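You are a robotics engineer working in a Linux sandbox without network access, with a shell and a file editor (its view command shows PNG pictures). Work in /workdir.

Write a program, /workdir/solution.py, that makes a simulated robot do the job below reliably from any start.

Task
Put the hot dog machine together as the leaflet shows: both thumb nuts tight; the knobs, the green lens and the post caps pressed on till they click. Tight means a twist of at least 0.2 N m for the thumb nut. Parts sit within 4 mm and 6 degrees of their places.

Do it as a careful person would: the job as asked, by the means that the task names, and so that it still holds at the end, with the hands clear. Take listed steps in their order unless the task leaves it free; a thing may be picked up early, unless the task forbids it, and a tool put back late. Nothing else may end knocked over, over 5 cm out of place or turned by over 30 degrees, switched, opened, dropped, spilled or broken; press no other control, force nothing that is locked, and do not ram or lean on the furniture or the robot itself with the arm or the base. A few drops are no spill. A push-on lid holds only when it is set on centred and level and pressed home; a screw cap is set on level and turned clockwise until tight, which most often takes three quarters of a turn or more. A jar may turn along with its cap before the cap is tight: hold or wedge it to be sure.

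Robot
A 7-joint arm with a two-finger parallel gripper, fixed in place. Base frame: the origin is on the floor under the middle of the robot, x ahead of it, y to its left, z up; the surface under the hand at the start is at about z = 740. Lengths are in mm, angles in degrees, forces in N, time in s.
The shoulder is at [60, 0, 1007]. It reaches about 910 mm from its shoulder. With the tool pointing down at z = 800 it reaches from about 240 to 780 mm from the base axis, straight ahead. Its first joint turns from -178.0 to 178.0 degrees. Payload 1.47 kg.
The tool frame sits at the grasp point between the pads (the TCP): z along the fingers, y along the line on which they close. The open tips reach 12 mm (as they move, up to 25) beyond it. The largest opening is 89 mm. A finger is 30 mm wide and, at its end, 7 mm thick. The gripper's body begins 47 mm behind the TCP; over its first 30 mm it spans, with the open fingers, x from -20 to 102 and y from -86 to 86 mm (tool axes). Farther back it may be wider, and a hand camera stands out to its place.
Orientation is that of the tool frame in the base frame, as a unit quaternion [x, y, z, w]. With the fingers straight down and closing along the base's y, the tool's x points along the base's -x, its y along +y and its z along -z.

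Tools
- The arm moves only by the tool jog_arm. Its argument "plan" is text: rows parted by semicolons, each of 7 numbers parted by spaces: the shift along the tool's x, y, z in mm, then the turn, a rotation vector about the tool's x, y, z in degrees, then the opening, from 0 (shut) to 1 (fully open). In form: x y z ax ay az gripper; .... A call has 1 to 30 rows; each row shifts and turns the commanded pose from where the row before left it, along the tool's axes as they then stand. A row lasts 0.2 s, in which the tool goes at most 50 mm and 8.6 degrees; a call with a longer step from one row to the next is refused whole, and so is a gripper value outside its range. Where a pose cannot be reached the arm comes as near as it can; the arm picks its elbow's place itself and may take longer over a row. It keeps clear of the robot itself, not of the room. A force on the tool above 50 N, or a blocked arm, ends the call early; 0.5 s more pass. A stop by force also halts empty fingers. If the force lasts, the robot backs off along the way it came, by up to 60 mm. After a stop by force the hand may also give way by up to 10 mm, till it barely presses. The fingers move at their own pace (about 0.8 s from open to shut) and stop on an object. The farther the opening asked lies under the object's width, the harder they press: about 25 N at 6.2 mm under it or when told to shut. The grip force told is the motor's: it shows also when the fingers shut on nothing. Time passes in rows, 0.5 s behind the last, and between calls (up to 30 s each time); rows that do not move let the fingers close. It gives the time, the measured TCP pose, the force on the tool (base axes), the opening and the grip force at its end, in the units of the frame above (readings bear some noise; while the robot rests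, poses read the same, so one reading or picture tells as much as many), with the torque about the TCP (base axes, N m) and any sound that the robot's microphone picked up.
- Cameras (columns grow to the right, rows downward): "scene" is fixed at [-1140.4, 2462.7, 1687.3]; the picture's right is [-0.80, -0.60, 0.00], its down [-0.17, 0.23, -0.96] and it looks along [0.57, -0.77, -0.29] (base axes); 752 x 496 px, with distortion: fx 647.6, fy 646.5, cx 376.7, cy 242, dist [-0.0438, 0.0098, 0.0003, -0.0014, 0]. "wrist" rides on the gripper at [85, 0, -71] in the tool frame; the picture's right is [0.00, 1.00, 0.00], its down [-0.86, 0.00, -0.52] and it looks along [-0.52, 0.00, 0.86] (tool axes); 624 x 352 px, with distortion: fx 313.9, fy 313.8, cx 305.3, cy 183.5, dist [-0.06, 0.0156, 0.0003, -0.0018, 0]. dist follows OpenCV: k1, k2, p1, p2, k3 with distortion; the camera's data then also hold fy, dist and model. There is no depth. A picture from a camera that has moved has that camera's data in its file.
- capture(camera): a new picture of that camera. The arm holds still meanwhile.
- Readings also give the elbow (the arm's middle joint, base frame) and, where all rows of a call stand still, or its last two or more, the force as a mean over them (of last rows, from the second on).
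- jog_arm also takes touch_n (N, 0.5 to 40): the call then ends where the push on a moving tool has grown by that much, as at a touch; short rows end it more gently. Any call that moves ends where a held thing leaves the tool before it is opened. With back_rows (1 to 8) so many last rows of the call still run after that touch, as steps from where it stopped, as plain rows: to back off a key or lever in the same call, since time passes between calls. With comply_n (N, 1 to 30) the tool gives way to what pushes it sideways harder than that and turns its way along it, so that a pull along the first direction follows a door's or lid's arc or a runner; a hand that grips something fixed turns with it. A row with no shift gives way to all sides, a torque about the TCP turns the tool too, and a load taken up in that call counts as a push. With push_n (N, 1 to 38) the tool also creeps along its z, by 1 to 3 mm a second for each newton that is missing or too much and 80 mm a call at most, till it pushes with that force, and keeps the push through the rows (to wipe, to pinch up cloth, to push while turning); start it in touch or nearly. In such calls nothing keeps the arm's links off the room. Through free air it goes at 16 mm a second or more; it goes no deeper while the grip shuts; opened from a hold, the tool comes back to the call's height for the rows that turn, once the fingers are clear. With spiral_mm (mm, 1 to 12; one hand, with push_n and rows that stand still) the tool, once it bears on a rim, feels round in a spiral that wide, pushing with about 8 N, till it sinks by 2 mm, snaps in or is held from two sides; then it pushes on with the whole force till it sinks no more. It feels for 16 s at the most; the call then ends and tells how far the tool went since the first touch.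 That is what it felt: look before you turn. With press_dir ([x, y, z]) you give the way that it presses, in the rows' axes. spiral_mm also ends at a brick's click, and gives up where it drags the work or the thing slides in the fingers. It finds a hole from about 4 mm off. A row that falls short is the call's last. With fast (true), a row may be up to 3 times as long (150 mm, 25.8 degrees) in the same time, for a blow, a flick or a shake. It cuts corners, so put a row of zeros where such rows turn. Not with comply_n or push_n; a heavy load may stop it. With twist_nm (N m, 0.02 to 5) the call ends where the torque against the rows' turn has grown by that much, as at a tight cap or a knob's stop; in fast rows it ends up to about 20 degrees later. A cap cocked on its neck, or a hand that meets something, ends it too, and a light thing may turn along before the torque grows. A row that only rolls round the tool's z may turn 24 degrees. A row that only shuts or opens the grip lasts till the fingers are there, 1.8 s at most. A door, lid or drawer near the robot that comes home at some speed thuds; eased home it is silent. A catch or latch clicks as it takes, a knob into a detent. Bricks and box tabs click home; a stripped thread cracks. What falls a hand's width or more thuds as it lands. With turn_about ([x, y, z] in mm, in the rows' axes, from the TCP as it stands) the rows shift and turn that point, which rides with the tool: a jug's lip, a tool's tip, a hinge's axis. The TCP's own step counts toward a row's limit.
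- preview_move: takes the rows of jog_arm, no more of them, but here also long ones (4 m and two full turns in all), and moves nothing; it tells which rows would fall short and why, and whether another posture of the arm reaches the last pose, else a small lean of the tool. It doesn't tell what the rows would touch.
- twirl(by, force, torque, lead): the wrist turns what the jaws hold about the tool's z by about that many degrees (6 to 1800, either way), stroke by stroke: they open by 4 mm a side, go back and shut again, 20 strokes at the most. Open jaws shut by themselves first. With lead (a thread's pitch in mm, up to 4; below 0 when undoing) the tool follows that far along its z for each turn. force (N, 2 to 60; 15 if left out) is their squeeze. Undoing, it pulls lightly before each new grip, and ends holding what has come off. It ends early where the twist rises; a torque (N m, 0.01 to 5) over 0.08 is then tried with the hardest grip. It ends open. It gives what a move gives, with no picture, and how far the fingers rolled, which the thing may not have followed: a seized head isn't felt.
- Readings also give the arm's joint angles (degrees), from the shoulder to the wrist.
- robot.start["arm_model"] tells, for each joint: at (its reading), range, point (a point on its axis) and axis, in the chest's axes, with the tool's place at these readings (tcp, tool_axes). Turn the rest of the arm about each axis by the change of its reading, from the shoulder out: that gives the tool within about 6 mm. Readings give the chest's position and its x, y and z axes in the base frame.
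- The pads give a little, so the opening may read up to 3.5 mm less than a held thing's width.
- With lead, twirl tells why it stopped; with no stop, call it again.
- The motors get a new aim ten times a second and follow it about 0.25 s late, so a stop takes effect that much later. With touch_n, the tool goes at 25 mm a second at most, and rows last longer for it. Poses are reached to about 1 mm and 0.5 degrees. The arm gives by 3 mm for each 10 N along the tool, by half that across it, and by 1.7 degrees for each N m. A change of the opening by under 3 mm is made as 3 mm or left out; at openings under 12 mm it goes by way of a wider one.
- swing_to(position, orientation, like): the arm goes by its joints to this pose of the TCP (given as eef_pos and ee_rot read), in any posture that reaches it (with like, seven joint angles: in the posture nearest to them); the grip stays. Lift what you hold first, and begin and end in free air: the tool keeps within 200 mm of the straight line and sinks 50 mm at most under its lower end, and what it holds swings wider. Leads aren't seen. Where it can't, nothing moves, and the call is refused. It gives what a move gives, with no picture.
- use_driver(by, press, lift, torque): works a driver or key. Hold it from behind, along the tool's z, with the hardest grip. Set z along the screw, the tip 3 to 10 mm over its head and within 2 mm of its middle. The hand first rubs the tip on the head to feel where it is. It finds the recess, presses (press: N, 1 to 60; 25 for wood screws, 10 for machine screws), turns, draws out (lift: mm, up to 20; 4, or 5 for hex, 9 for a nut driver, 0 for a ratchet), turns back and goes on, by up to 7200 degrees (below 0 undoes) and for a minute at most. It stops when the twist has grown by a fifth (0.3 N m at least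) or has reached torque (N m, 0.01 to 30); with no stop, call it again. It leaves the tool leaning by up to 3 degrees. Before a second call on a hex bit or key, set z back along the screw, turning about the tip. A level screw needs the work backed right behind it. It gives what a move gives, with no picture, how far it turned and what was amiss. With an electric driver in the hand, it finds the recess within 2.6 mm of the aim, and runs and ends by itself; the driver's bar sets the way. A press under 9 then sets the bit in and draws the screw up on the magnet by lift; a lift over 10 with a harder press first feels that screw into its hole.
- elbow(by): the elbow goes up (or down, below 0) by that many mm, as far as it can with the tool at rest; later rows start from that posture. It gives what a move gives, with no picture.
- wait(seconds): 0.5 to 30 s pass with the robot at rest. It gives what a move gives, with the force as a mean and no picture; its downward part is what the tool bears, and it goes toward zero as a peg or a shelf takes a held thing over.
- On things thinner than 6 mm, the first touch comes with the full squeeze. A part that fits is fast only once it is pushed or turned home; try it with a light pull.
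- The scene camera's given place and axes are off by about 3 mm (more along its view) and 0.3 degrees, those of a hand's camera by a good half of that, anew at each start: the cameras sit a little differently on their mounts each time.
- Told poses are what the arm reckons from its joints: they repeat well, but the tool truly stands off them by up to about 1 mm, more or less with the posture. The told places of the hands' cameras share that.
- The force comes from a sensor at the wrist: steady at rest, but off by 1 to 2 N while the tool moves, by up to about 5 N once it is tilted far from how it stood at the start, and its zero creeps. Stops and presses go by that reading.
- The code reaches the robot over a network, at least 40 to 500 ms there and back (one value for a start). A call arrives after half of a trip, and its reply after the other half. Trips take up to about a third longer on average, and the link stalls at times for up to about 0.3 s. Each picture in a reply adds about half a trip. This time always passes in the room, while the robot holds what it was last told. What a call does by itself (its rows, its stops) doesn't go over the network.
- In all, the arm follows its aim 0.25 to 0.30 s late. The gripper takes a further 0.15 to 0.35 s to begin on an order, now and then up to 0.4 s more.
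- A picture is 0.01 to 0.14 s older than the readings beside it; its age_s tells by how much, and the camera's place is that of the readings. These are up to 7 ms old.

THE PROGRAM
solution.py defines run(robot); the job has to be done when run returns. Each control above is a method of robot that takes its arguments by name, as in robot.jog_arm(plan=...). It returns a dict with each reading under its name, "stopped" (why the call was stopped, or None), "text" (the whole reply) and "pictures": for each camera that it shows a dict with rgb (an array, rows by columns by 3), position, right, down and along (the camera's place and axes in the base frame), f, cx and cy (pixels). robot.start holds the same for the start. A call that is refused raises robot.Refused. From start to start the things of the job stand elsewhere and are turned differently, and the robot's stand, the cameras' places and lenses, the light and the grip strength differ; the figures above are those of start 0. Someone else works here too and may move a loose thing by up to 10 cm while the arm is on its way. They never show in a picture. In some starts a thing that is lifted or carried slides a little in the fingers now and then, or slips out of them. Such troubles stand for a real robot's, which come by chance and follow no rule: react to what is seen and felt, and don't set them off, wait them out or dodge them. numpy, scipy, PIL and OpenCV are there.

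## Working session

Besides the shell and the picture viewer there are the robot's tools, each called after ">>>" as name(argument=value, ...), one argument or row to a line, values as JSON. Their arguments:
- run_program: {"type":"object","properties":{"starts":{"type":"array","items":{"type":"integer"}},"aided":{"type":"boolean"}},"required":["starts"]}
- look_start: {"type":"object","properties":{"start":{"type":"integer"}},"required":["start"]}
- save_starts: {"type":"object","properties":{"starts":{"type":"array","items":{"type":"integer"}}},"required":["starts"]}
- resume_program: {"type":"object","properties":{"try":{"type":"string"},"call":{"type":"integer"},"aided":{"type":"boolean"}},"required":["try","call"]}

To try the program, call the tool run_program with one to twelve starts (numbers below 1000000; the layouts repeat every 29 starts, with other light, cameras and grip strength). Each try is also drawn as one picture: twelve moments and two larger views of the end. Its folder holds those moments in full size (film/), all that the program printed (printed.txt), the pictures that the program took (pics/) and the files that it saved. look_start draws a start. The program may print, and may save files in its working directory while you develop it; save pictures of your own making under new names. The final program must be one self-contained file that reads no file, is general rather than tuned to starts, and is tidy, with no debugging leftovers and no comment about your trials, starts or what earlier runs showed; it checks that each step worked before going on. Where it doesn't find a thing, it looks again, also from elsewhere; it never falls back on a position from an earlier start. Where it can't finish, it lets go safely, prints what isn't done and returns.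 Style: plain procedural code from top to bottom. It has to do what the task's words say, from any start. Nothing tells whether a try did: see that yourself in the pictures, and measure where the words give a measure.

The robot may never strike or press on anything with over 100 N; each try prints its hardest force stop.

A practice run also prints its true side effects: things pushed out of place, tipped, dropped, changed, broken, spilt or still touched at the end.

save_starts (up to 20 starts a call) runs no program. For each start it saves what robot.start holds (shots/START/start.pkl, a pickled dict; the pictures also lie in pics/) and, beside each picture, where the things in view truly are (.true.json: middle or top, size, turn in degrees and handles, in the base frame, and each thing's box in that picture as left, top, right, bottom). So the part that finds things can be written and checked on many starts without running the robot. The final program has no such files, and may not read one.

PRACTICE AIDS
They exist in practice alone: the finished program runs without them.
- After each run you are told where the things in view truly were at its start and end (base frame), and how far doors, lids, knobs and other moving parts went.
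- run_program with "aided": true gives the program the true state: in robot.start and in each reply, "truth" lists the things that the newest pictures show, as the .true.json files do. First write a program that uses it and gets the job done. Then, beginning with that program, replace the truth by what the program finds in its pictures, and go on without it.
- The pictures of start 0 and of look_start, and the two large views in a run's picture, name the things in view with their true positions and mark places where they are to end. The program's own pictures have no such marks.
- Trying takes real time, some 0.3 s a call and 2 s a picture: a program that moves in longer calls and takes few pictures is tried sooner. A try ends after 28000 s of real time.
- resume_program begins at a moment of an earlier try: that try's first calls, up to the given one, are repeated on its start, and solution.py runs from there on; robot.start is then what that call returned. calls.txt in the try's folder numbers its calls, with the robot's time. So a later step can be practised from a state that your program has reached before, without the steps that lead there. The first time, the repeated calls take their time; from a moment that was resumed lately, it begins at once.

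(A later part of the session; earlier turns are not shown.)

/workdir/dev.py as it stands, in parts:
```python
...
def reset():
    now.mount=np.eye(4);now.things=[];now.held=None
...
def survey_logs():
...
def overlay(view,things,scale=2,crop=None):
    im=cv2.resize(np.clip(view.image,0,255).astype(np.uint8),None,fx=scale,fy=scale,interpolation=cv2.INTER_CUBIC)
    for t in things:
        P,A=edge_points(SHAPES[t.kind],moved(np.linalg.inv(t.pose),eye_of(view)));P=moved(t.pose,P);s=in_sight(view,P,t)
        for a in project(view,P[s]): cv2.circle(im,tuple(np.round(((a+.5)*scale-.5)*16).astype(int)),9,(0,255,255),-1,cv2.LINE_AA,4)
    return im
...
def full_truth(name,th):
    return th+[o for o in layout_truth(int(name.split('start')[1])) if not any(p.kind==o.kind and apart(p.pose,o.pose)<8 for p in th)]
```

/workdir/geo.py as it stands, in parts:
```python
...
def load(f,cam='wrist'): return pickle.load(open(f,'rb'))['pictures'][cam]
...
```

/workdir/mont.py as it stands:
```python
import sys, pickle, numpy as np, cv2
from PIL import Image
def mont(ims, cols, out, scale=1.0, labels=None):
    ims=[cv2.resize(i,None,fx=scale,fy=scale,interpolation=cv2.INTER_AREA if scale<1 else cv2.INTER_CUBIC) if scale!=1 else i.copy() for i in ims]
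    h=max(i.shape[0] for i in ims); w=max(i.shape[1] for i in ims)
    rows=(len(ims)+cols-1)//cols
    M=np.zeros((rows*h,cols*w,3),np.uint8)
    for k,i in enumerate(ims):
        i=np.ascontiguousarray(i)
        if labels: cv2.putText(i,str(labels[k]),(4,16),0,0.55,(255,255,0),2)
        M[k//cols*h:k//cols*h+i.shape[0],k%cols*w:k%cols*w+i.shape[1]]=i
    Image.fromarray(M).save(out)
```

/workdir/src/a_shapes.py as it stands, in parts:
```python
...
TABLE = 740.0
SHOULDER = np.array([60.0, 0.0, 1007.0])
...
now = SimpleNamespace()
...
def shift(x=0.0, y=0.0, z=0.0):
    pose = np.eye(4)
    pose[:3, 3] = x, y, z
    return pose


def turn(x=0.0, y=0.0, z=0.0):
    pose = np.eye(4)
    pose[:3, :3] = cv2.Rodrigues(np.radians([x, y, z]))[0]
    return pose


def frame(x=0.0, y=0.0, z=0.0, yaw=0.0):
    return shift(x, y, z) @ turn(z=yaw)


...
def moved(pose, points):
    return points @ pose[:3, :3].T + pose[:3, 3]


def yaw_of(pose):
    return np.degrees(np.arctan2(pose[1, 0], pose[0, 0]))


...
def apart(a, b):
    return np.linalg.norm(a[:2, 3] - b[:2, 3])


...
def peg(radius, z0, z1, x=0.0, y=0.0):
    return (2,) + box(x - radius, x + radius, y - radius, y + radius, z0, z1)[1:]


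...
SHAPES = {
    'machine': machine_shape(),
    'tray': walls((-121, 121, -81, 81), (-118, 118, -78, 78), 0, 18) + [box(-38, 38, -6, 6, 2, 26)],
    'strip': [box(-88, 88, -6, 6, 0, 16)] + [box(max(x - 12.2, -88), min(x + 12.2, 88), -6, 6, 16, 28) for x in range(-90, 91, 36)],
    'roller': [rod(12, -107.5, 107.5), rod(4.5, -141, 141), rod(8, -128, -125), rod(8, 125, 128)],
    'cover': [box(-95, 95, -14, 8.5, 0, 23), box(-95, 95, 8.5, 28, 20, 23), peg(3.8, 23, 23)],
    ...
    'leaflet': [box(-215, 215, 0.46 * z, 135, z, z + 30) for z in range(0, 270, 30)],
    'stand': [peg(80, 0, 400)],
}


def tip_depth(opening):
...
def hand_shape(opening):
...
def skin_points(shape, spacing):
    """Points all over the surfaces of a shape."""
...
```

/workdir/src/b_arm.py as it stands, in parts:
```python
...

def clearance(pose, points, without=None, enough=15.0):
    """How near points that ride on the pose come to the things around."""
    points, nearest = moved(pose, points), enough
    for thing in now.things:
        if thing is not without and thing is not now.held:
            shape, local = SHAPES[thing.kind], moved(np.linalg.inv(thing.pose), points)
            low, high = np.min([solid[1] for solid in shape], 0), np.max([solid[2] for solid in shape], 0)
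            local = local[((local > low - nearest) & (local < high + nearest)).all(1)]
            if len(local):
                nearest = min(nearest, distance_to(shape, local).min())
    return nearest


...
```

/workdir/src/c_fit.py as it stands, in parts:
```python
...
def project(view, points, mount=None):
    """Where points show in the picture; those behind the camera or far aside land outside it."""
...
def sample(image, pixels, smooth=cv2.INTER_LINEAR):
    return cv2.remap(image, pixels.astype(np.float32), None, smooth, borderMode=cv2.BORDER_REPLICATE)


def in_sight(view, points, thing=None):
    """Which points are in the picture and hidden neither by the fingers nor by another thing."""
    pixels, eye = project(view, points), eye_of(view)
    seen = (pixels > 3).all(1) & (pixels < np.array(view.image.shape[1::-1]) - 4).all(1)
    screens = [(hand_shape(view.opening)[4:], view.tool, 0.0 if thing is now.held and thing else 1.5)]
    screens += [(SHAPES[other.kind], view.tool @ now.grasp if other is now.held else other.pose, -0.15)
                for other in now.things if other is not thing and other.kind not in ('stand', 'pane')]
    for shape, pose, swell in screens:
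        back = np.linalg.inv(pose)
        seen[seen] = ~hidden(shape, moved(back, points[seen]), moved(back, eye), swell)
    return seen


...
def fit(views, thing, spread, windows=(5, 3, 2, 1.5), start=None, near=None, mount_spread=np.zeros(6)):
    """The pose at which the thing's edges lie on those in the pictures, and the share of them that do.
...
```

```bash
cd /workdir && cat > src/d_find.py <<'EOF'
# ---------------------------------------------------------------- finding things

def patch(x0, x1, y0, y1):
    return np.stack(np.meshgrid(np.arange(x0, x1 + 0.1, 2), np.arange(y0, y1 + 0.1, 2)), -1).reshape(-1, 2)


def fourfold(points):
    return np.vstack([points * signs for signs in product((-1, 1), repeat=2)])


def ring(inner, outer):
    points = patch(-outer, outer, -outer, outer)
    return points[np.abs(np.hypot(*points.T) - (inner + outer) / 2) <= (outer - inner) / 2]


def bar(colour, height, length, width):
    """The look of a long thing: its colour on it, also at its ends, and not beside it on either side."""
    x, y = length / 2, width / 2
    return [(colour, height, fourfold(patch(0, x - 3, 0, y - 3))), (colour, height, fourfold(patch(x - 14, x - 3, 0, y - 3))),
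            ('not ' + colour, height, patch(-x, x, y + 6, y + 10)), ('not ' + colour, height, patch(-x, x, -y - 10, -y - 6))]


# How each kind looks from above: the turns to try, and colours that are there (or not) at a height and at points of it.
LOOKS = {
    'machine': (360, [('red', 85, fourfold(patch(146, 162, 0, 86))), ('red', 54, patch(-120, 120, -154, -110)),
                      ('not red', 54, fourfold(patch(0, 90, 0, 50))), ('not red', 54, patch(-160, 160, -190, -176))]),
    'leaflet': (360, [('not table', 8, patch(-200, 200, 6, 14)), ('table', 0, patch(-200, 200, -20, -8)),
                      ('red', 24, patch(120, 190, 8, 14)), ('table', 0, patch(222, 236, 0, 30))]),
    'holder': (180, bar('wood', 8, 410, 36) + [('not wood', 8, fourfold(patch(212, 240, 0, 14)))]),
    'rack': (180, [('wood', 16, patch(-76, -68, -118, 118)), ('wood', 16, patch(68, 76, -118, 118)),
                   ('not wood', 16, fourfold(patch(88, 100, 0, 118)))]),
    'tray': (180, bar('dark', 12, 242, 162) + [('not dark', 24, patch(-30, 30, -2, 2))]),
    'cover': (180, bar('dark', 20, 190, 42) + [('not dark', 20, fourfold(patch(102, 108, 0, 14)))]),
    'roller': (180, bar('steel', 12, 215, 24) + [('not steel', 12, fourfold(patch(114, 140, 10, 14)))]),
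    'strip': (180, bar('white', 24, 176, 12) + [('not white', 24, fourfold(patch(96, 116, 0, 4)))]),
    'knob': (1, [('dark', 16, ring(12, 16)), ('not dark', 20, ring(0, 6)), ('not dark', 8, ring(26, 30))]),
    'nut': (1, [('brass', 12, ring(6, 10)), ('not brass', 8, ring(20, 24))]),
    'cap': (1, [('red', 12, ring(0, 10)), ('not red', 8, ring(20, 24)), ('not red', 8, ring(26, 40))]),
    'lens': (1, [('green', 12, ring(0, 6)), ('not green', 8, ring(16, 20))]),
}
# How a part may rest in the outline that was found for it.
RESTS = {'cover': [shift(y=-7), turn(z=180) @ shift(y=-7)], 'roller': [shift(z=12)]}


def colours_of(view):
    """For each colour, how much each pixel has it, judged against the table's own colour."""
    red, green, blue = np.log((view.image + 4) / (now.table_colour + 4)).transpose(2, 0, 1).astype(np.float32)
    light, warm, cool = (red + green + blue) / 3, red - green, blue - green

    def ramp(values, none, full):
        return np.clip((values - none) / (full - none), 0, 1)

    grey = ramp(cool, 0.03, 0.09) * ramp(warm, 0.2, 0.1)
    return {'red': ramp(warm, 0.3, 0.5), 'green': ramp(warm, -0.2, -0.4), 'brass': ramp(cool, -0.4, -0.6) * ramp(warm, 0.5, 0.35),
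            'wood': ramp(warm, 0.07, 0.14) * ramp(warm, 0.45, 0.3) * ramp(cool, -0.04, -0.12),
            'dark': ramp(light + 0.3 * (1 - grey), -0.15, -0.45) * ramp(warm, 0.3, 0.15),
            'steel': grey * ramp(light, -0.75, -0.45), 'white': ramp(light, 0.25, 0.45) * ramp(cool, 0.0, 0.06),
            'table': ramp(np.hypot(warm, cool), 0.12, 0.07)}


def free_of_fingers(view):
    mask = np.ones(view.image.shape[:2], np.float32)
    for solid in hand_shape(view.opening)[4:]:
        pixels = project(view, moved(view.tool, skin_points([solid], 10)))
        cv2.fillConvexPoly(mask, cv2.convexHull(pixels.astype(np.int32)), 0)
    return cv2.erode(mask, np.ones((7, 7)))


def chart(views, middle, half, cell):
    """A square of the table round the middle, on which the pictures' colours are laid out at any height."""
    steps = np.arange(-half, half + 1, cell)
    grid = np.stack(np.meshgrid(middle[0] + steps, middle[1] + steps, [TABLE]), -1)[:, :, 0]
    return SimpleNamespace(views=views, grid=grid, cell=cell, pixels={}, layers={},
                           colours=[colours_of(view) for view in views], masks=[free_of_fingers(view) for view in views])


def layer(area, colour, height):
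    if colour.startswith('not '):
        return 1 - layer(area, colour[4:], height)
    if height not in area.pixels:
        area.pixels[height] = [project(view, area.grid + [0, 0, height]).astype(np.float32) for view in area.views]
    if (colour, height) not in area.layers:
        total, count = sum(np.array([cv2.remap(image, pixels, None, cv2.INTER_LINEAR) for image in (colours[colour] * mask, mask)])
                           for colours, mask, pixels in zip(area.colours, area.masks, area.pixels[height]))
        area.layers[colour, height] = total / np.maximum(count, 0.5)
    return area.layers[colour, height]


def candidates(area, kind, count, raised=0):
    """The poses at which the colours best match the kind's look, each with its score."""
    turns, terms = LOOKS[kind]
    reach = max(np.abs(points).max() for _, _, points in terms)
    best, best_yaw = np.zeros((2,) + area.grid.shape[:2])
    for yaw in np.arange(0, turns, np.degrees(1.5 * area.cell / reach)):
        score = np.abs(np.linalg.norm(area.grid[..., :2] - SHOULDER[:2], axis=2) - 560) < 380
        for colour, height, points in terms:
            cells = np.round(points @ turn(z=yaw)[:2, :2].T / area.cell).astype(int)
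            low = np.minimum(cells.min(0), 0)
            kernel = np.zeros(np.maximum(cells.max(0), 0)[::-1] - low[::-1] + 1, np.float32)
            np.add.at(kernel, tuple((cells - low).T[::-1]), 1 / len(cells))
            score = score * cv2.filter2D(layer(area, colour, height + raised), -1, kernel, anchor=(-low).tolist(), borderType=cv2.BORDER_CONSTANT)
        best_yaw[score > best] = yaw
        best = np.maximum(best, score)
    found = []
    while len(found) < count and best.max() > 0.03:
        at = np.unravel_index(best.argmax(), best.shape)
        found.append((best[at], frame(*area.grid[at] + [0, 0, raised], best_yaw[at])))
        best[(np.abs(moved(np.linalg.inv(found[-1][1]), area.grid)[..., :2]) < np.abs(terms[0][2]).max(0) + 18).all(2)] = 0
    return found


def new_thing(kind, pose):
    return SimpleNamespace(kind=kind, pose=pose, done=False)


def flat_spread(kind, far=4.0):
    """How far a thing that rests on something level may be off."""
    return [far, far, 0, 0, 0, 0 if kind in ROUND else far / 2]


def overlaps(thing):
    core = [(axis, np.minimum(low + 5, (low + high) / 2), np.maximum(high - 5, (low + high) / 2)) for axis, low, high in SHAPES[thing.kind]]
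    return clearance(thing.pose, skin_points(core, 8), ('rack', 'holder')) < 0


def find(area, kind, wanted, heights=(0,)):
    """Adds up to so many new things of the kind to the known ones, by their colours and then by their edges."""
    options, found = [], []
    for height in heights:
        for (score, pose), rest in product(candidates(area, kind, wanted + 4, height), RESTS.get(kind, [np.eye(4)])):
            thing = new_thing(kind, pose @ rest)
            if score > 0.08 and not overlaps(thing):
                thing.pose, quality = fit(area.views, thing, flat_spread(kind), (7, 5, 3, 2, 1.5))
                options.append((score * quality ** 3, quality, thing))
    for merit, quality, thing in sorted(options, key=lambda option: -option[0]):
        if len(found) < wanted and quality > 0.3 and merit > 0.015 and not overlaps(thing):
            found.append(thing)
            now.things.append(thing)
    now.options = options
    return found
EOF
python3 - <<'EOF'
s=open('/workdir/src/b_arm.py').read()
s=s.replace('''def clearance(pose, points, without=None, enough=15.0):
    """How near points that ride on the pose come to the things around."""''','''def clearance(pose, points, without=(), enough=15.0):
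    """How near points that ride on the pose come to the things around, but for some things or kinds."""''')
s=s.replace("if thing is not without and thing is not now.held:","if not any(other is thing or other == thing.kind for other in (*without, now.held)):")
open('/workdir/src/b_arm.py','w').write(s)
s=open('/workdir/src/a_shapes.py').read()
s=s.replace("""    'stand': [peg(80, 0, 400)],
}
""","""    'stand': [peg(80, 0, 400)],
}
ROUND = ('nut', 'lens', 'knob', 'cap')
""")
open('/workdir/src/a_shapes.py','w').write(s)
s=open('/workdir/src/c_fit.py').read()
s=s.replace("not in ('stand', 'pane')]","not in ('stand', 'pane', 'rack')]")
open('/workdir/src/c_fit.py','w').write(s)
EOF
cat > t18.py <<'EOF'
from dev import *
N=dict(holder=1,tray=1,cover=2,roller=5,strip=2,knob=2,nut=2,cap=2,lens=1)
ims=[];lab=[]
for i,(name,vs,th) in enumerate(survey_logs()):
    if i%2!=int(sys.argv[1]): continue
    th=full_truth(name,th)
    reset();now.things=[new_thing('stand',frame(60,0,740))]
    near=[v for v in vs if v.tag=='near'];V=[v for v in vs if v.tag in('near','far')]
    now.table_colour=np.median([v.image[:100] for v in near],(0,1,2));c0=now.table_colour
    m,=find(chart(near,[300,0],500,6),'machine',1);o=['%.2f q%.2f'%x[:2] for x in now.options]
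    m.pose,q=fit(vs,m,[5,5,0,0,0,3],(7,5,3,2),mount_spread=[2,2,3,.2,.2,.2])
    a=(yaw_of(m.pose)+180)%180-90;G=moved(frame(*m.pose[:2,3],740,a),np.array([[x,y,0] for x in range(-60,380,20) for y in range(-500,500,20)],float))
    now.table_colour=np.median(np.vstack([sample(v.image,project(v,G[in_sight(v,G)])[None])[0] for v in V if in_sight(v,G).sum()>20]),0)
    t0=time.time();area=chart(V,[400,0],800,4);print(name,c0,now.table_colour,o,'q%.2f'%q)
    for k in('leaflet','rack'):
        c=[(s,new_thing(k,p)) for s,p in candidates(area,k,4)];c=[x for x in c if not overlaps(x[1])];print('  ',k,['%.2f'%x[0] for x in c],end='');now.things+=[x[1] for x in c[:1]]
    print()
    for k,n in N.items():
        F=find(area,k,n,(0,12) if k=='roller' else (0,));out=[]
        for mer,q,t in sorted(now.options,key=lambda o:-o[0]):
            d=min([(np.linalg.norm(u.pose[:3,3]-t.pose[:3,3])) for u in th if u.kind==k],default=999)
            if any(t is f for f in F): out.append('%.3f q%.2f(%.0f)'%(mer,q,d))
            elif not any(apart(t.pose,f.pose)<10 for f in F) and len(out)<n+1: out.append('NO %.3f q%.2f(%.0f)'%(mer,q,d))
        print('  %-8s'%k,'' if len(F)==n else 'MISSING',*out,sep=' | ')
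    print('t%.0f'%(time.time()-t0))
    pickle.dump([(t.kind,t.pose) for t in now.things],open('tmp/things_%s.pkl'%name,'wb'))
    ims+=[overlay(v,[t for t in now.things if t.kind!='stand'],1) for v in (V[-2],)];lab.append(name)
mont(ims,3,'tmp/a%s.png'%sys.argv[1],1,lab)
EOF
export OMP_NUM_THREADS=1 OPENBLAS_NUM_THREADS=1; (python3 t18.py 0 > tmp/o0.txt 2>&1 & python3 t18.py 1 > tmp/o1.txt 2>&1; wait); cat tmp/o0.txt tmp/o1.txt
```

```text
009_start29 [138.31 131.55 107.72] [122.66 116.95  95.58] ['0.14 q0.66', '0.00 q0.12'] q0.80
   leaflet ['0.46']   rack ['0.04']
  holder   |  | 0.031 q0.46(999)
  tray     |  | 0.069 q0.44(2) | NO 0.000 q0.13(154)
  cover    |  | 0.310 q0.83(1) | 0.178 q0.78(1) | NO 0.140 q0.64(14)
  roller   |  | 0.053 q0.59(1) | 0.035 q0.51(2) | 0.029 q0.47(2) | 0.020 q0.40(6) | 0.017 q0.38(197) | NO 0.016 q0.38(7)
  strip    | MISSING | NO 0.000 q0.00(530)
  knob     |  | 0.211 q0.71(77) | 0.156 q0.65(1) | NO 0.015 q0.36(409)
  nut      |  | 0.421 q0.79(202) | 0.384 q0.74(1)
  cap      |  | 0.144 q0.53(1) | 0.100 q0.47(1)
  lens     |  | 0.356 q0.72(1)
t35
009_start45 [136.75 128.34 106.46] [121.94 114.41  91.05] ['0.38 q0.83', '0.00 q0.15'] q0.87
   leaflet ['0.23']   rack ['0.17', '0.06']
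  holder   | MISSING
  tray     |  | 0.052 q0.48(1) | NO 0.002 q0.22(158)
  cover    |  | 0.465 q0.84(2) | 0.362 q0.77(2) | NO 0.181 q0.61(13)
  roller   |  | 0.216 q0.74(2) | 0.127 q0.66(1) | 0.114 q0.69(1) | 0.104 q0.70(2) | 0.032 q0.49(555) | NO 0.012 q0.36(45)
  strip    |  | 0.133 q0.85(1) | 0.122 q0.78(1) | NO 0.040 q0.57(435)
  knob     | MISSING | 0.019 q0.41(240) | NO 0.013 q0.35(211) | NO 0.000 q0.00(863)
  nut      | MISSING | NO 0.000 q0.00(87) | NO 0.000 q0.00(2)
  cap      |  | 0.224 q0.61(999) | 0.043 q0.43(999) | NO 0.042 q0.45(999)
  lens     | MISSING
t36
010_start34 [146.61 136.62 110.83] [139.18 130.61 105.48] ['0.22 q0.65', '0.00 q0.16'] q0.84
   leaflet ['0.69']   rack ['0.09']
  holder   |  | 0.046 q0.53(999) | NO 0.002 q0.26(999)
  tray     |  | 0.046 q0.47(4) | NO 0.001 q0.21(127)
  cover    |  | 0.463 q0.89(2) | 0.281 q0.81(3) | NO 0.211 q0.69(13)
  roller   |  | 0.132 q0.70(2) | 0.116 q0.65(2) | 0.098 q0.64(2) | 0.081 q0.59(2) | 0.081 q0.52(3) | NO 0.014 q0.36(180)
  strip    |  | 0.118 q0.70(1) | 0.075 q0.71(2)
  knob     |  | 0.267 q0.74(2) | 0.241 q0.73(98) | NO 0.027 q0.46(602)
  nut      |  | 0.392 q0.74(3) | 0.318 q0.73(3) | NO 0.004 q0.34(387)
  cap      |  | 0.311 q0.68(999) | 0.239 q0.62(999)
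  lens     |  | 0.256 q0.64(2)
t34
010_start40 [148.   127.31  94.12] [140.28 119.27  88.89] ['0.19 q0.69'] q0.83
   leaflet ['0.75']   rack ['0.10', '0.08', '0.05']
  holder   |  | 0.038 q0.52(999) | NO 0.000 q0.17(999)
  tray     |  | 0.067 q0.45(1) | NO 0.001 q0.15(157)
  cover    |  | 0.476 q0.83(2) | 0.429 q0.87(1) | NO 0.243 q0.66(15)
  roller   |  | 0.163 q0.69(1) | 0.136 q0.64(0) | 0.133 q0.64(0) | 0.123 q0.65(1) | 0.118 q0.63(0) | NO 0.015 q0.35(179)
  strip    |  | 0.222 q0.88(1) | 0.219 q0.87(1) | NO 0.007 q0.31(1059)
  knob     |  | 0.258 q0.72(1) | 0.174 q0.66(297) | NO 0.010 q0.31(348)
  nut      |  | 0.334 q0.71(1) | 0.290 q0.68(169) | NO 0.005 q0.34(151)
  cap      |  | 0.219 q0.61(2) | 0.170 q0.56(2)
  lens     |  | 0.358 q0.72(999) | NO 0.000 q0.00(999)
t32
010_start48 [133.12 125.38 105.01] [124.92 117.89  98.71] ['0.28 q0.81'] q0.87
   leaflet ['0.66']   rack ['0.13', '0.05']
  holder   |  | 0.034 q0.49(1) | NO 0.001 q0.19(122)
  tray     |  | 0.083 q0.47(2) | NO 0.001 q0.19(147)
  cover    |  | 0.361 q0.90(1) | 0.171 q0.70(1) | NO 0.170 q0.70(15)
  roller   |  | 0.186 q0.62(1) | 0.136 q0.73(1) | 0.104 q0.61(0) | 0.083 q0.61(1) | 0.068 q0.60(1) | NO 0.016 q0.37(135)
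  strip    | MISSING | 0.166 q0.83(0) | NO 0.024 q0.44(275) | NO 0.001 q0.15(672)
  knob     |  | 0.243 q0.72(1) | 0.241 q0.72(1) | NO 0.041 q0.51(415)
  nut      |  | 0.429 q0.76(1) | 0.345 q0.71(168) | NO 0.006 q0.38(429)
  cap      |  | 0.238 q0.62(373) | 0.176 q0.56(0) | NO 0.000 q0.00(533)
  lens     |  | 0.291 q0.71(1) | NO 0.000 q0.00(323)
t32
010_start51 [165.82 145.49 105.97] [154.49 133.72  98.21] ['0.16 q0.70'] q0.84
   leaflet ['0.52']   rack []
  holder   |  | 0.033 q0.51(999)
  tray     |  | 0.047 q0.44(2) | NO 0.000 q0.11(165)
  cover    |  | 0.506 q0.92(2) | 0.381 q0.92(2) | NO 0.199 q0.68(15)
  roller   | MISSING | 0.141 q0.93(613) | NO 0.034 q0.58(633) | 0.026 q0.52(2) | NO 0.014 q0.44(5) | NO 0.005 q0.27(382) | NO 0.003 q0.23(373)
  strip    |  | 0.063 q0.53(266) | 0.028 q0.41(177) | NO 0.025 q0.38(231)
  knob     |  | 0.303 q0.77(1) | 0.237 q0.71(2) | NO 0.041 q0.50(584)
  nut      |  | 0.448 q0.78(1) | 0.443 q0.77(280) | NO 0.009 q0.45(1140)
  cap      |  | 0.210 q0.60(1) | 0.144 q0.53(111)
  lens     |  | 0.219 q0.61(999) | NO 0.002 q0.18(999)
t32
Traceback (most recent call last):
  File "/workdir/t18.py", line 10, in <module>
    m,=find(chart(near,[300,0],500,6),'machine',1);o=['%.2f q%.2f'%x[:2] for x in now.options]
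    ^^
ValueError: not enough values to unpack (expected 1, got 0)
009_start30 [154.5  139.27 108.71] [132.83 120.47  94.3 ] ['0.10 q0.54', '0.00 q0.20'] q0.84
   leaflet ['0.77']   rack ['0.08']
  holder   |  | 0.033 q0.49(1) | NO 0.000 q0.15(220)
  tray     |  | 0.160 q0.57(1) | NO 0.001 q0.17(158)
  cover    |  | 0.454 q0.88(1) | 0.325 q0.88(1) | NO 0.201 q0.67(14)
  roller   |  | 0.181 q0.74(1) | 0.138 q0.67(1) | 0.137 q0.70(1) | 0.123 q0.70(2) | 0.117 q0.64(1) | NO 0.018 q0.36(123)
  strip    | MISSING | 0.211 q0.85(2) | NO 0.000 q0.00(616) | NO 0.000 q0.00(671)
  knob     |  | 0.264 q0.74(2) | 0.252 q0.76(1) | NO 0.027 q0.43(397)
  nut      |  | 0.450 q0.77(1) | 0.437 q0.78(171) | NO 0.004 q0.33(453)
  cap      |  | 0.211 q0.60(2) | 0.134 q0.51(1)
  lens     |  | 0.373 q0.77(2) | NO 0.000 q0.00(332)
t37
010_start31 [132.17 116.41  91.89] [125.06 110.24  86.43] ['0.25 q0.77'] q0.87
   leaflet ['0.63']   rack ['0.06']
  holder   |  | 0.056 q0.53(999) | NO 0.000 q0.14(999)
  tray     |  | 0.123 q0.54(1) | NO 0.001 q0.16(160)
  cover    |  | 0.495 q0.92(1) | 0.390 q0.94(1) | NO 0.251 q0.74(14)
  roller   |  | 0.134 q0.67(1) | 0.101 q0.65(1) | 0.096 q0.66(1) | 0.089 q0.65(1) | 0.085 q0.63(1) | NO 0.025 q0.52(615)
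  strip    | MISSING | 0.205 q0.81(2)
  knob     |  | 0.309 q0.78(1) | 0.273 q0.75(193) | NO 0.029 q0.46(683)
  nut      |  | 0.411 q0.75(1) | 0.407 q0.75(86) | NO 0.009 q0.39(938)
  cap      |  | 0.312 q0.68(242) | 0.266 q0.65(1) | NO 0.006 q0.26(487)
  lens     |  | 0.408 q0.76(999) | NO 0.000 q0.00(999)
t32
010_start38 [153.84 140.84 115.2 ] [148.94 137.05 111.41] ['0.28 q0.79'] q0.88
   leaflet ['0.77']   rack ['0.12', '0.05']
  holder   |  | 0.048 q0.55(0) | NO 0.001 q0.24(230)
  tray     |  | 0.165 q0.60(1) | NO 0.001 q0.19(161)
  cover    |  | 0.425 q0.90(1) | NO 0.230 q0.73(14) | 0.143 q0.83(0)
  roller   |  | 0.265 q0.81(1) | 0.215 q0.76(1) | 0.196 q0.75(1) | 0.135 q0.70(1) | 0.118 q0.68(1) | NO 0.057 q0.66(558)
  strip    | MISSING | 0.154 q0.84(1) | NO 0.000 q0.00(251)
  knob     |  | 0.335 q0.80(2) | 0.305 q0.75(109) | NO 0.039 q0.47(830)
  nut      |  | 0.391 q0.75(1) | 0.339 q0.71(1) | NO 0.012 q0.46(902)
  cap      |  | 0.303 q0.67(2) | 0.255 q0.67(324)
  lens     |  | 0.365 q0.73(1) | NO 0.000 q0.00(314)
t32
Traceback (most recent call last):
  File "/workdir/t18.py", line 10, in <module>
    m,=find(chart(near,[300,0],500,6),'machine',1);o=['%.2f q%.2f'%x[:2] for x in now.options]
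    ^^
ValueError: not enough values to unpack (expected 1, got 0)
```

```bash
cd /workdir && python3 - <<'EOF'
s=open('/workdir/src/d_find.py').read()
a=s.index('def layer(');b=s.index('def candidates(')
s=s[:a]+'''def layer(area, colour, height):
    """How much each cell has a colour in the mean of the pictures; for its lack, one picture is proof enough."""
    if height not in area.pixels:
        area.pixels[height] = [project(view, area.grid + [0, 0, height]).astype(np.float32) for view in area.views]
    if (colour, height) not in area.layers:
        shown = [colours[colour] if colour in colours else 1 - colours[colour[4:]] for colours in area.colours]
        values, seen = (np.array([cv2.remap(image, pixels, None, cv2.INTER_LINEAR) for image, pixels in zip(images, area.pixels[height])])
                        for images in (np.multiply(shown, area.masks), area.masks))
        area.layers[colour, height] = (np.maximum(values.max(0), 0.7 - seen.max(0)) if colour.startswith('not ')
                                       else values.sum(0) / np.maximum(seen.sum(0), 0.5))
    return area.layers[colour, height]


'''+s[b:]
s=s.replace("""    'strip': (180, bar('white', 24, 176, 12) + [('not white', 24, fourfold(patch(96, 116, 0, 4)))]),""",
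"""    'strip': (180, bar('white', 28, 176, 12) + [('not white', 28, fourfold(patch(96, 116, 0, 4)))]),""")
s=s.replace("(colour, height, fourfold(patch(x - 14, x - 3, 0, y - 3)))","(colour, height, fourfold(patch(x - 40, x - 3, 0, y - 3)))")
s=s.replace("[('not table', 8, patch(-200, 200, 6, 14)), ('table', 0","[('steel', 8, patch(-200, 200, 6, 14)), ('table', 0")
open('/workdir/src/d_find.py','w').write(s)
s=open('/workdir/t18.py').read()
s=s.replace("m,=find(chart(near,[300,0],500,6),'machine',1);o=['%.2f q%.2f'%x[:2] for x in now.options]","c=candidates(chart(near,[300,0],500,6),'machine',2);m=new_thing('machine',c[0][1]);now.things.append(m);o=['%.2f'%x[0] for x in c]")
s=s.replace("(7,5,3,2),mount","(9,7,5,3,2),mount")
s=s.replace("area=chart(V,[400,0],800,4)","area=chart(V,moved(frame(60,0,0,a),np.array([400.,0,0])),800,4)")
open('/workdir/t18.py','w').write(s)
EOF
export OMP_NUM_THREADS=1 OPENBLAS_NUM_THREADS=1; (python3 t18.py 0 > tmp/o0.txt 2>&1 & python3 t18.py 1 > tmp/o1.txt 2>&1; wait); cat tmp/o0.txt tmp/o1.txt | grep -E "start|leaflet|MISS|roller|strip|Error|cover"
```

```text
009_start29 [138.31 131.55 107.72] [122.66 116.95  95.55] ['0.48', '0.09'] q0.80
   leaflet ['0.33']   rack ['0.04']
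  cover    |  | 0.560 q0.83(1) | 0.438 q0.79(1) | NO 0.260 q0.64(14)
  roller   |  | 0.125 q0.60(1) | 0.104 q0.52(2) | 0.047 q0.42(14) | 0.036 q0.38(7) | 0.030 q0.39(188) | NO 0.025 q0.38(12)
  strip    | MISSING | NO 0.006 q0.24(1260) | NO 0.006 q0.24(1236) | NO 0.004 q0.21(1227)
  knob     | MISSING | 0.159 q0.64(1) | NO 0.013 q0.28(597) | NO 0.008 q0.23(484)
009_start45 [136.75 128.34 106.46] [121.94 114.41  91.05] ['0.67', '0.09'] q0.87
   leaflet ['0.45', '0.10']   rack ['0.17', '0.12', '0.06']
  cover    |  | 0.588 q0.84(2) | 0.456 q0.77(2) | NO 0.231 q0.61(13)
  roller   |  | 0.576 q0.85(1) | 0.378 q0.74(2) | 0.295 q0.69(1) | 0.261 q0.65(1) | 0.069 q0.50(16) | NO 0.017 q0.31(119)
  strip    |  | 0.249 q0.85(1) | 0.192 q0.78(1) | NO 0.003 q0.19(1141)
  knob     | MISSING | NO 0.002 q0.14(534) | NO 0.002 q0.13(677) | NO 0.001 q0.10(376)
010_start34 [146.61 136.62 110.83] [139.18 130.6  105.49] ['0.78', '0.11'] q0.84
   leaflet ['0.54']   rack ['0.09']
  cover    |  | 0.698 q0.89(2) | 0.519 q0.81(3) | NO 0.322 q0.69(13)
  roller   |  | 0.270 q0.70(2) | 0.242 q0.65(2) | 0.221 q0.64(2) | 0.209 q0.64(2) | 0.174 q0.61(2) | NO 0.029 q0.41(17)
  strip    |  | 0.165 q0.69(1) | 0.147 q0.71(2)
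010_start40 [148.   127.31  94.12] [140.28 119.27  88.89] ['0.59', '0.07'] q0.83
   leaflet ['0.66']   rack ['0.09', '0.08', '0.05']
  cover    |  | 0.567 q0.83(2) | 0.519 q0.87(1) | NO 0.297 q0.67(15)
  roller   |  | 0.259 q0.69(1) | 0.240 q0.65(1) | 0.221 q0.63(0) | 0.220 q0.64(0) | 0.213 q0.63(0) | NO 0.016 q0.34(176)
  strip    |  | 0.299 q0.86(1) | 0.293 q0.88(1)
010_start48 [133.12 125.38 105.01] [124.92 117.89  98.71] ['0.54', '0.07'] q0.87
   leaflet ['0.55']   rack ['0.13', '0.05']
  cover    |  | 0.726 q0.90(1) | NO 0.340 q0.70(15) | 0.320 q0.71(1)
  roller   |  | 0.238 q0.73(1) | 0.211 q0.63(1) | 0.202 q0.62(1) | 0.192 q0.61(0) | 0.181 q0.60(1) | NO 0.026 q0.36(17)
  strip    | MISSING
010_start51 [165.82 145.49 105.97] [154.49 133.72  98.19] ['0.47', '0.06'] q0.84
   leaflet ['0.41']   rack []
  cover    |  | 0.780 q0.93(2) | 0.712 q0.92(2) | NO 0.279 q0.68(15)
  roller   | MISSING | 0.094 q0.61(1) | 0.070 q0.59(1) | 0.021 q0.38(3) | 0.019 q0.36(16) | NO 0.010 q0.32(465) | NO 0.009 q0.29(191)
  strip    | MISSING | 0.048 q0.42(176)
010_start53 [144.01 131.54 102.47] [132.94 119.86  92.81] ['0.11', '0.08'] q0.19
   leaflet ['0.15', '0.11']   rack []
  tray     | MISSING | NO 0.002 q0.22(221)
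  cover    |  | 0.314 q0.77(1) | 0.210 q0.70(8) | NO 0.187 q0.64(13)
  roller   | MISSING | 0.075 q0.50(4) | 0.052 q0.46(4) | 0.040 q0.43(15) | 0.036 q0.44(8) | NO 0.030 q0.40(15) | NO 0.002 q0.17(944)
  strip    | MISSING
010_start57 [123.47 113.47  87.09] [119.31 110.45  85.01] ['0.34', '0.07'] q0.82
   leaflet ['0.60', '0.12', '0.12', '0.12']   rack ['0.04', '0.03']
  cover    |  | 0.667 q0.91(2) | 0.631 q0.92(2) | NO 0.416 q0.78(14)
  roller   |  | 0.187 q0.66(2) | 0.182 q0.68(1) | 0.156 q0.69(2) | 0.139 q0.63(1) | 0.092 q0.52(1) | NO 0.030 q0.42(15)
  strip    | MISSING
009_start30 [154.5  139.27 108.71] [132.83 120.48  94.3 ] ['0.65', '0.10'] q0.84
   leaflet ['0.66', '0.14']   rack ['0.07']
  cover    |  | 0.680 q0.88(1) | 0.669 q0.88(1) | NO 0.305 q0.67(14)
  roller   |  | 0.318 q0.70(1) | 0.317 q0.70(2) | 0.308 q0.73(1) | 0.275 q0.67(1) | 0.218 q0.63(1) | NO 0.038 q0.39(20)
  strip    |  | 0.374 q0.85(2) | 0.267 q0.81(1)
  knob     | MISSING | NO 0.014 q0.28(588) | NO 0.003 q0.17(641) | NO 0.002 q0.15(154)
010_start31 [132.17 116.41  91.89] [125.06 110.24  86.43] ['0.54', '0.07'] q0.87
   leaflet ['0.54']   rack ['0.06']
  cover    |  | 0.810 q0.93(1) | 0.783 q0.93(1) | NO 0.399 q0.74(14)
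  roller   |  | 0.202 q0.65(1) | 0.199 q0.66(1) | 0.195 q0.66(1) | 0.139 q0.62(1) | 0.131 q0.65(1) | NO 0.029 q0.39(110)
  strip    | MISSING | 0.262 q0.81(2) | NO 0.001 q0.13(1025)
010_start38 [153.84 140.84 115.2 ] [148.94 137.05 111.41] ['0.55', '0.07'] q0.88
   leaflet ['0.63']   rack ['0.13', '0.05']
  cover    |  | 0.676 q0.89(1) | NO 0.358 q0.72(14) | 0.312 q0.83(0)
  roller   |  | 0.386 q0.82(1) | 0.367 q0.75(1) | 0.284 q0.70(1) | 0.271 q0.76(1) | 0.228 q0.68(1) | NO 0.011 q0.31(237)
  strip    |  | 0.283 q0.82(1) | 0.224 q0.83(1)
010_start43 [148.11 129.61 100.05] [141.77 122.38  94.99] ['0.28', '0.07'] q0.29
   leaflet ['0.65', '0.14']   rack ['0.07']
  cover    |  | 0.230 q0.66(4) | 0.134 q0.52(14) | NO 0.127 q0.54(18)
  roller   |  | 0.280 q0.67(1) | 0.217 q0.69(1) | 0.171 q0.68(1) | 0.147 q0.64(2) | NO 0.045 q0.44(17) | 0.034 q0.41(5)
  strip    | MISSING
010_start49 [129.55 119.72  93.59] [124.71 114.8   90.29] ['0.51', '0.07'] q0.86
   leaflet ['0.40']   rack ['0.11', '0.04']
  cover    |  | 0.492 q0.81(2) | NO 0.279 q0.67(14) | 0.228 q0.70(2)
  roller   |  | 0.315 q0.77(2) | 0.266 q0.71(2) | 0.183 q0.63(2) | 0.129 q0.64(2) | 0.074 q0.53(2) | NO 0.011 q0.30(410)
  strip    | MISSING
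010_start52 [144.51 138.97 114.05] [139.76 133.99 109.88] ['0.16', '0.07'] q0.86
   leaflet ['0.32']   rack ['0.05']
  cover    |  | 0.678 q0.93(2) | 0.585 q0.84(2) | NO 0.252 q0.67(15)
  roller   |  | 0.138 q0.62(1) | 0.127 q0.53(2) | 0.125 q0.63(2) | 0.109 q0.60(2) | 0.060 q0.48(14) | NO 0.019 q0.38(15)
  strip    | MISSING
  knob     | MISSING | 0.273 q0.75(2)
  nut      | MISSING | 0.399 q0.75(2) | NO 0.003 q0.32(571)
010_start54 [137.85 122.05  95.11] [142.1  124.46  97.42] ['0.59', '0.09'] q0.86
   leaflet ['0.67']   rack ['0.06']
  cover    |  | 0.634 q0.86(2) | 0.624 q0.87(2) | NO 0.264 q0.64(13)
  roller   |  | 0.232 q0.66(2) | 0.200 q0.61(1) | 0.168 q0.58(2) | 0.165 q0.59(2) | 0.051 q0.44(15) | NO 0.018 q0.33(292)
  strip    |  | 0.253 q0.81(1) | 0.249 q0.79(2)
```

```bash
cd /workdir && cat > t21.py <<'EOF'
from dev import *
ims=[];lab=[]
ref={'29':[122.66,116.95,95.55],'48':[124.92,117.89,98.71],'51':[154.49,133.72,98.19],'53':[132.94,119.86,92.81]}
for name,vs,th in survey_logs():
    if name[-2:] not in ref: continue
    now.table_colour=np.array(ref[name[-2:]])
    near=[v for v in vs if v.tag=='near'];far=[v for v in vs if v.tag=='far']
    v=far[-1];c=colours_of(v)
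    ims+=[v.rgb,(np.dstack([c['white'],c['dark'],c['steel']])*255).astype(np.uint8),near[len(near)//2].rgb];lab+=[name]*3
mont(ims,3,'tmp/a.png',1,lab)
EOF
python3 t21.py
```

```text
(no output)
```

View /workdir/tmp/a.png

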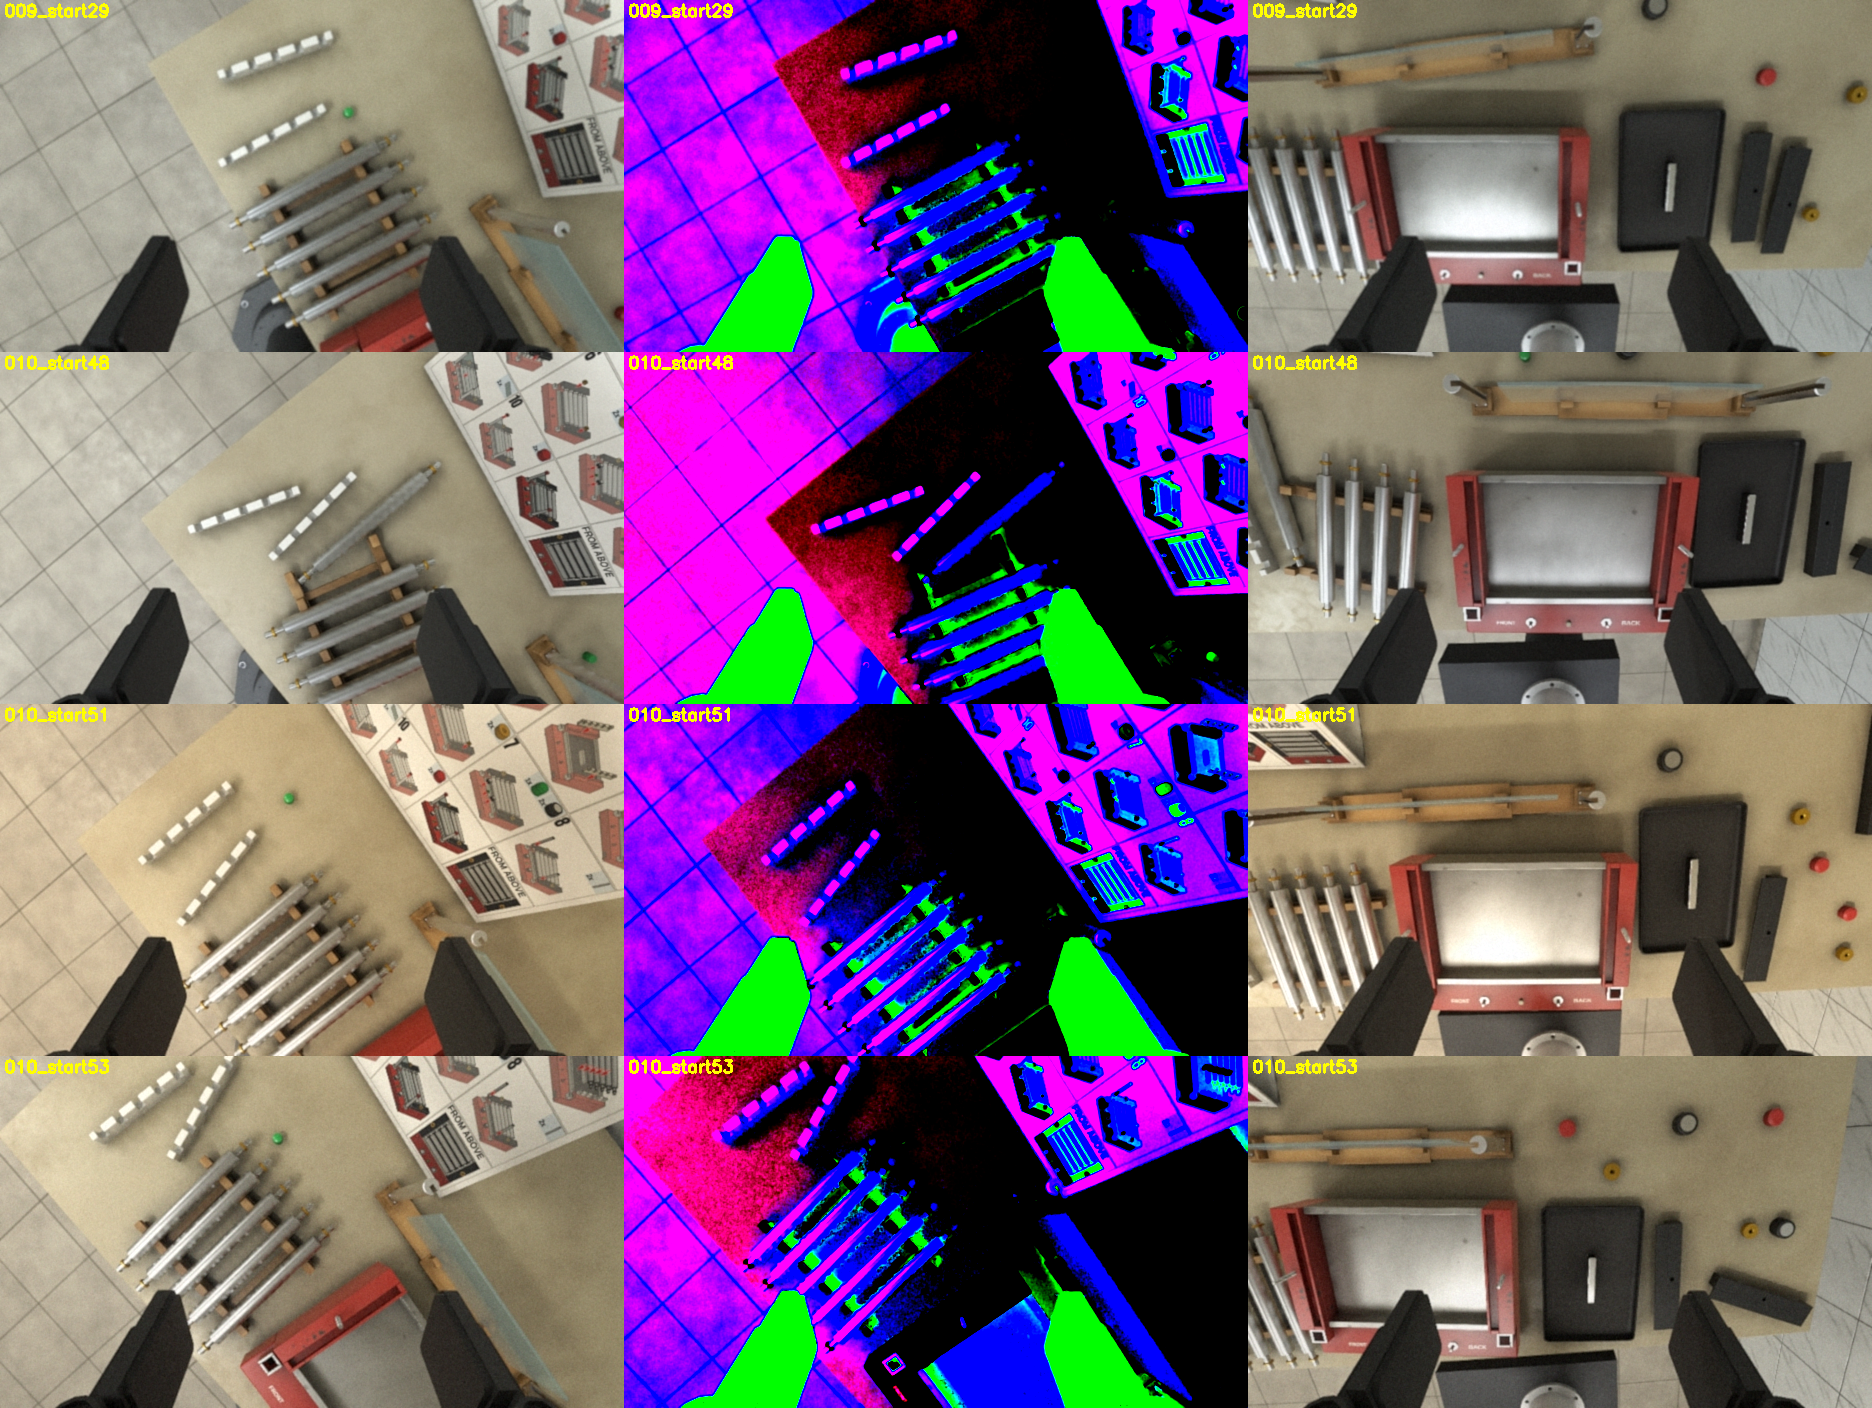

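```bash
cd /workdir && python3 - <<'EOF'
s=open('/workdir/src/d_find.py').read()
s=s.replace("'white': ramp(light, 0.25, 0.45) * ramp(cool, 0.0, 0.06)","'white': grey * ramp(light, 0.2, 0.45)")
s=s.replace("grey = ramp(cool, 0.03, 0.09)","grey = ramp(cool, 0.04, 0.1)")
s=s.replace("('not dark', 20, ring(0, 6))","('steel', 20, ring(0, 6))")
s=s.replace("('not dark', 24, patch(-30, 30, -2, 2))","('steel', 26, patch(-30, 30, -2, 2))")
s=s.replace("'red': ramp(warm, 0.3, 0.5)","'red': ramp(warm, 0.2, 0.4) * ramp(cool, -0.3, -0.15)")
open('/workdir/src/d_find.py','w').write(s)
EOF
cat > prep.py <<'EOF'
from dev import *
out={}
for name,vs,th in survey_logs():
    reset();m=[t for t in th if t.kind=='machine'][0];now.things=th
    m.pose,q=fit(vs,m,[5,5,0,0,0,3],(7,5,3,2),mount_spread=[2,2,3,.2,.2,.2])
    a=(yaw_of(m.pose)+180)%180-90;G=moved(frame(*m.pose[:2,3],740,a),np.array([[x,y,0] for x in range(-60,380,20) for y in range(-500,500,20)],float))
    V=[v for v in vs if v.tag in('near','far')]
    out[name]=dict(mount=now.mount,machine=m.pose,a=a,ref=np.median(np.vstack([sample(v.image,project(v,G[in_sight(v,G)])[None])[0] for v in V if in_sight(v,G).sum()>20]),0))
pickle.dump(out,open('tmp/prep.pkl','wb'))
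EOF
python3 prep.py; cat > t22.py <<'EOF'
from dev import *
P=pickle.load(open('tmp/prep.pkl','rb'));R={}
for name,vs,th in survey_logs():
    reset();p=P[name];now.mount=p['mount'];now.table_colour=p['ref'];V=[v for v in vs if v.tag in('near','far')]
    area=chart(V,moved(frame(60,0,0,p['a']),np.array([400.,0,0])),800,4)
    for t in full_truth(name,th):
        if t.kind in LOOKS:
            pose=p['machine'] if t.kind=='machine' else t.pose@np.linalg.inv(RESTS.get(t.kind,[np.eye(4)])[0]);up=12*round((pose[2,3]-740)/12)
            vals=[]
            for c,h,pts in LOOKS[t.kind][1]:
                q=(moved(pose,np.c_[pts,0*pts[:,0]])[:,:2]-area.grid[0,0,:2])/4
                vals.append(sample(layer(area,c,h+up),q[None]).mean())
            R.setdefault(t.kind,[]).append(vals+[np.prod(vals)])
for k,v in R.items(): print('%-8s'%k,len(v),'min',np.min(v,0),'med',np.median(v,0))
EOF
python3 t22.py
```

```text
machine  15 min [0.8  0.35 1.   0.98 0.29] med [0.92 0.72 1.   1.   0.68]
tray     15 min [0.9  0.94 0.68 0.88 0.94 0.62] med [0.94 0.98 1.   1.   0.99 0.88]
roller   75 min [0.67 0.72 0.7  0.69 0.52 0.26] med [0.97 0.96 0.98 0.97 0.86 0.71]
strip    30 min [0.6  0.58 0.34 0.56 0.68 0.1 ] med [0.7  0.74 1.   1.   0.96 0.47]
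cover    30 min [0.88 0.79 0.2  0.14 0.85 0.13] med [0.99 0.99 1.   1.   1.   0.9 ]
knob     21 min [0.58 0.75 1.   0.44] med [0.68 0.94 1.   0.63]
cap      15 min [0.83 1.   1.   0.83] med [0.99 1.   1.   0.99]
nut      18 min [0.79 1.   0.79] med [0.94 1.   0.94]
lens     8 min [0.8 1.  0.8] med [0.94 1.   0.94]
holder   6 min [0.52 0.66 1.   0.83 1.   0.34] med [0.57 0.68 1.   0.96 1.   0.37]
```

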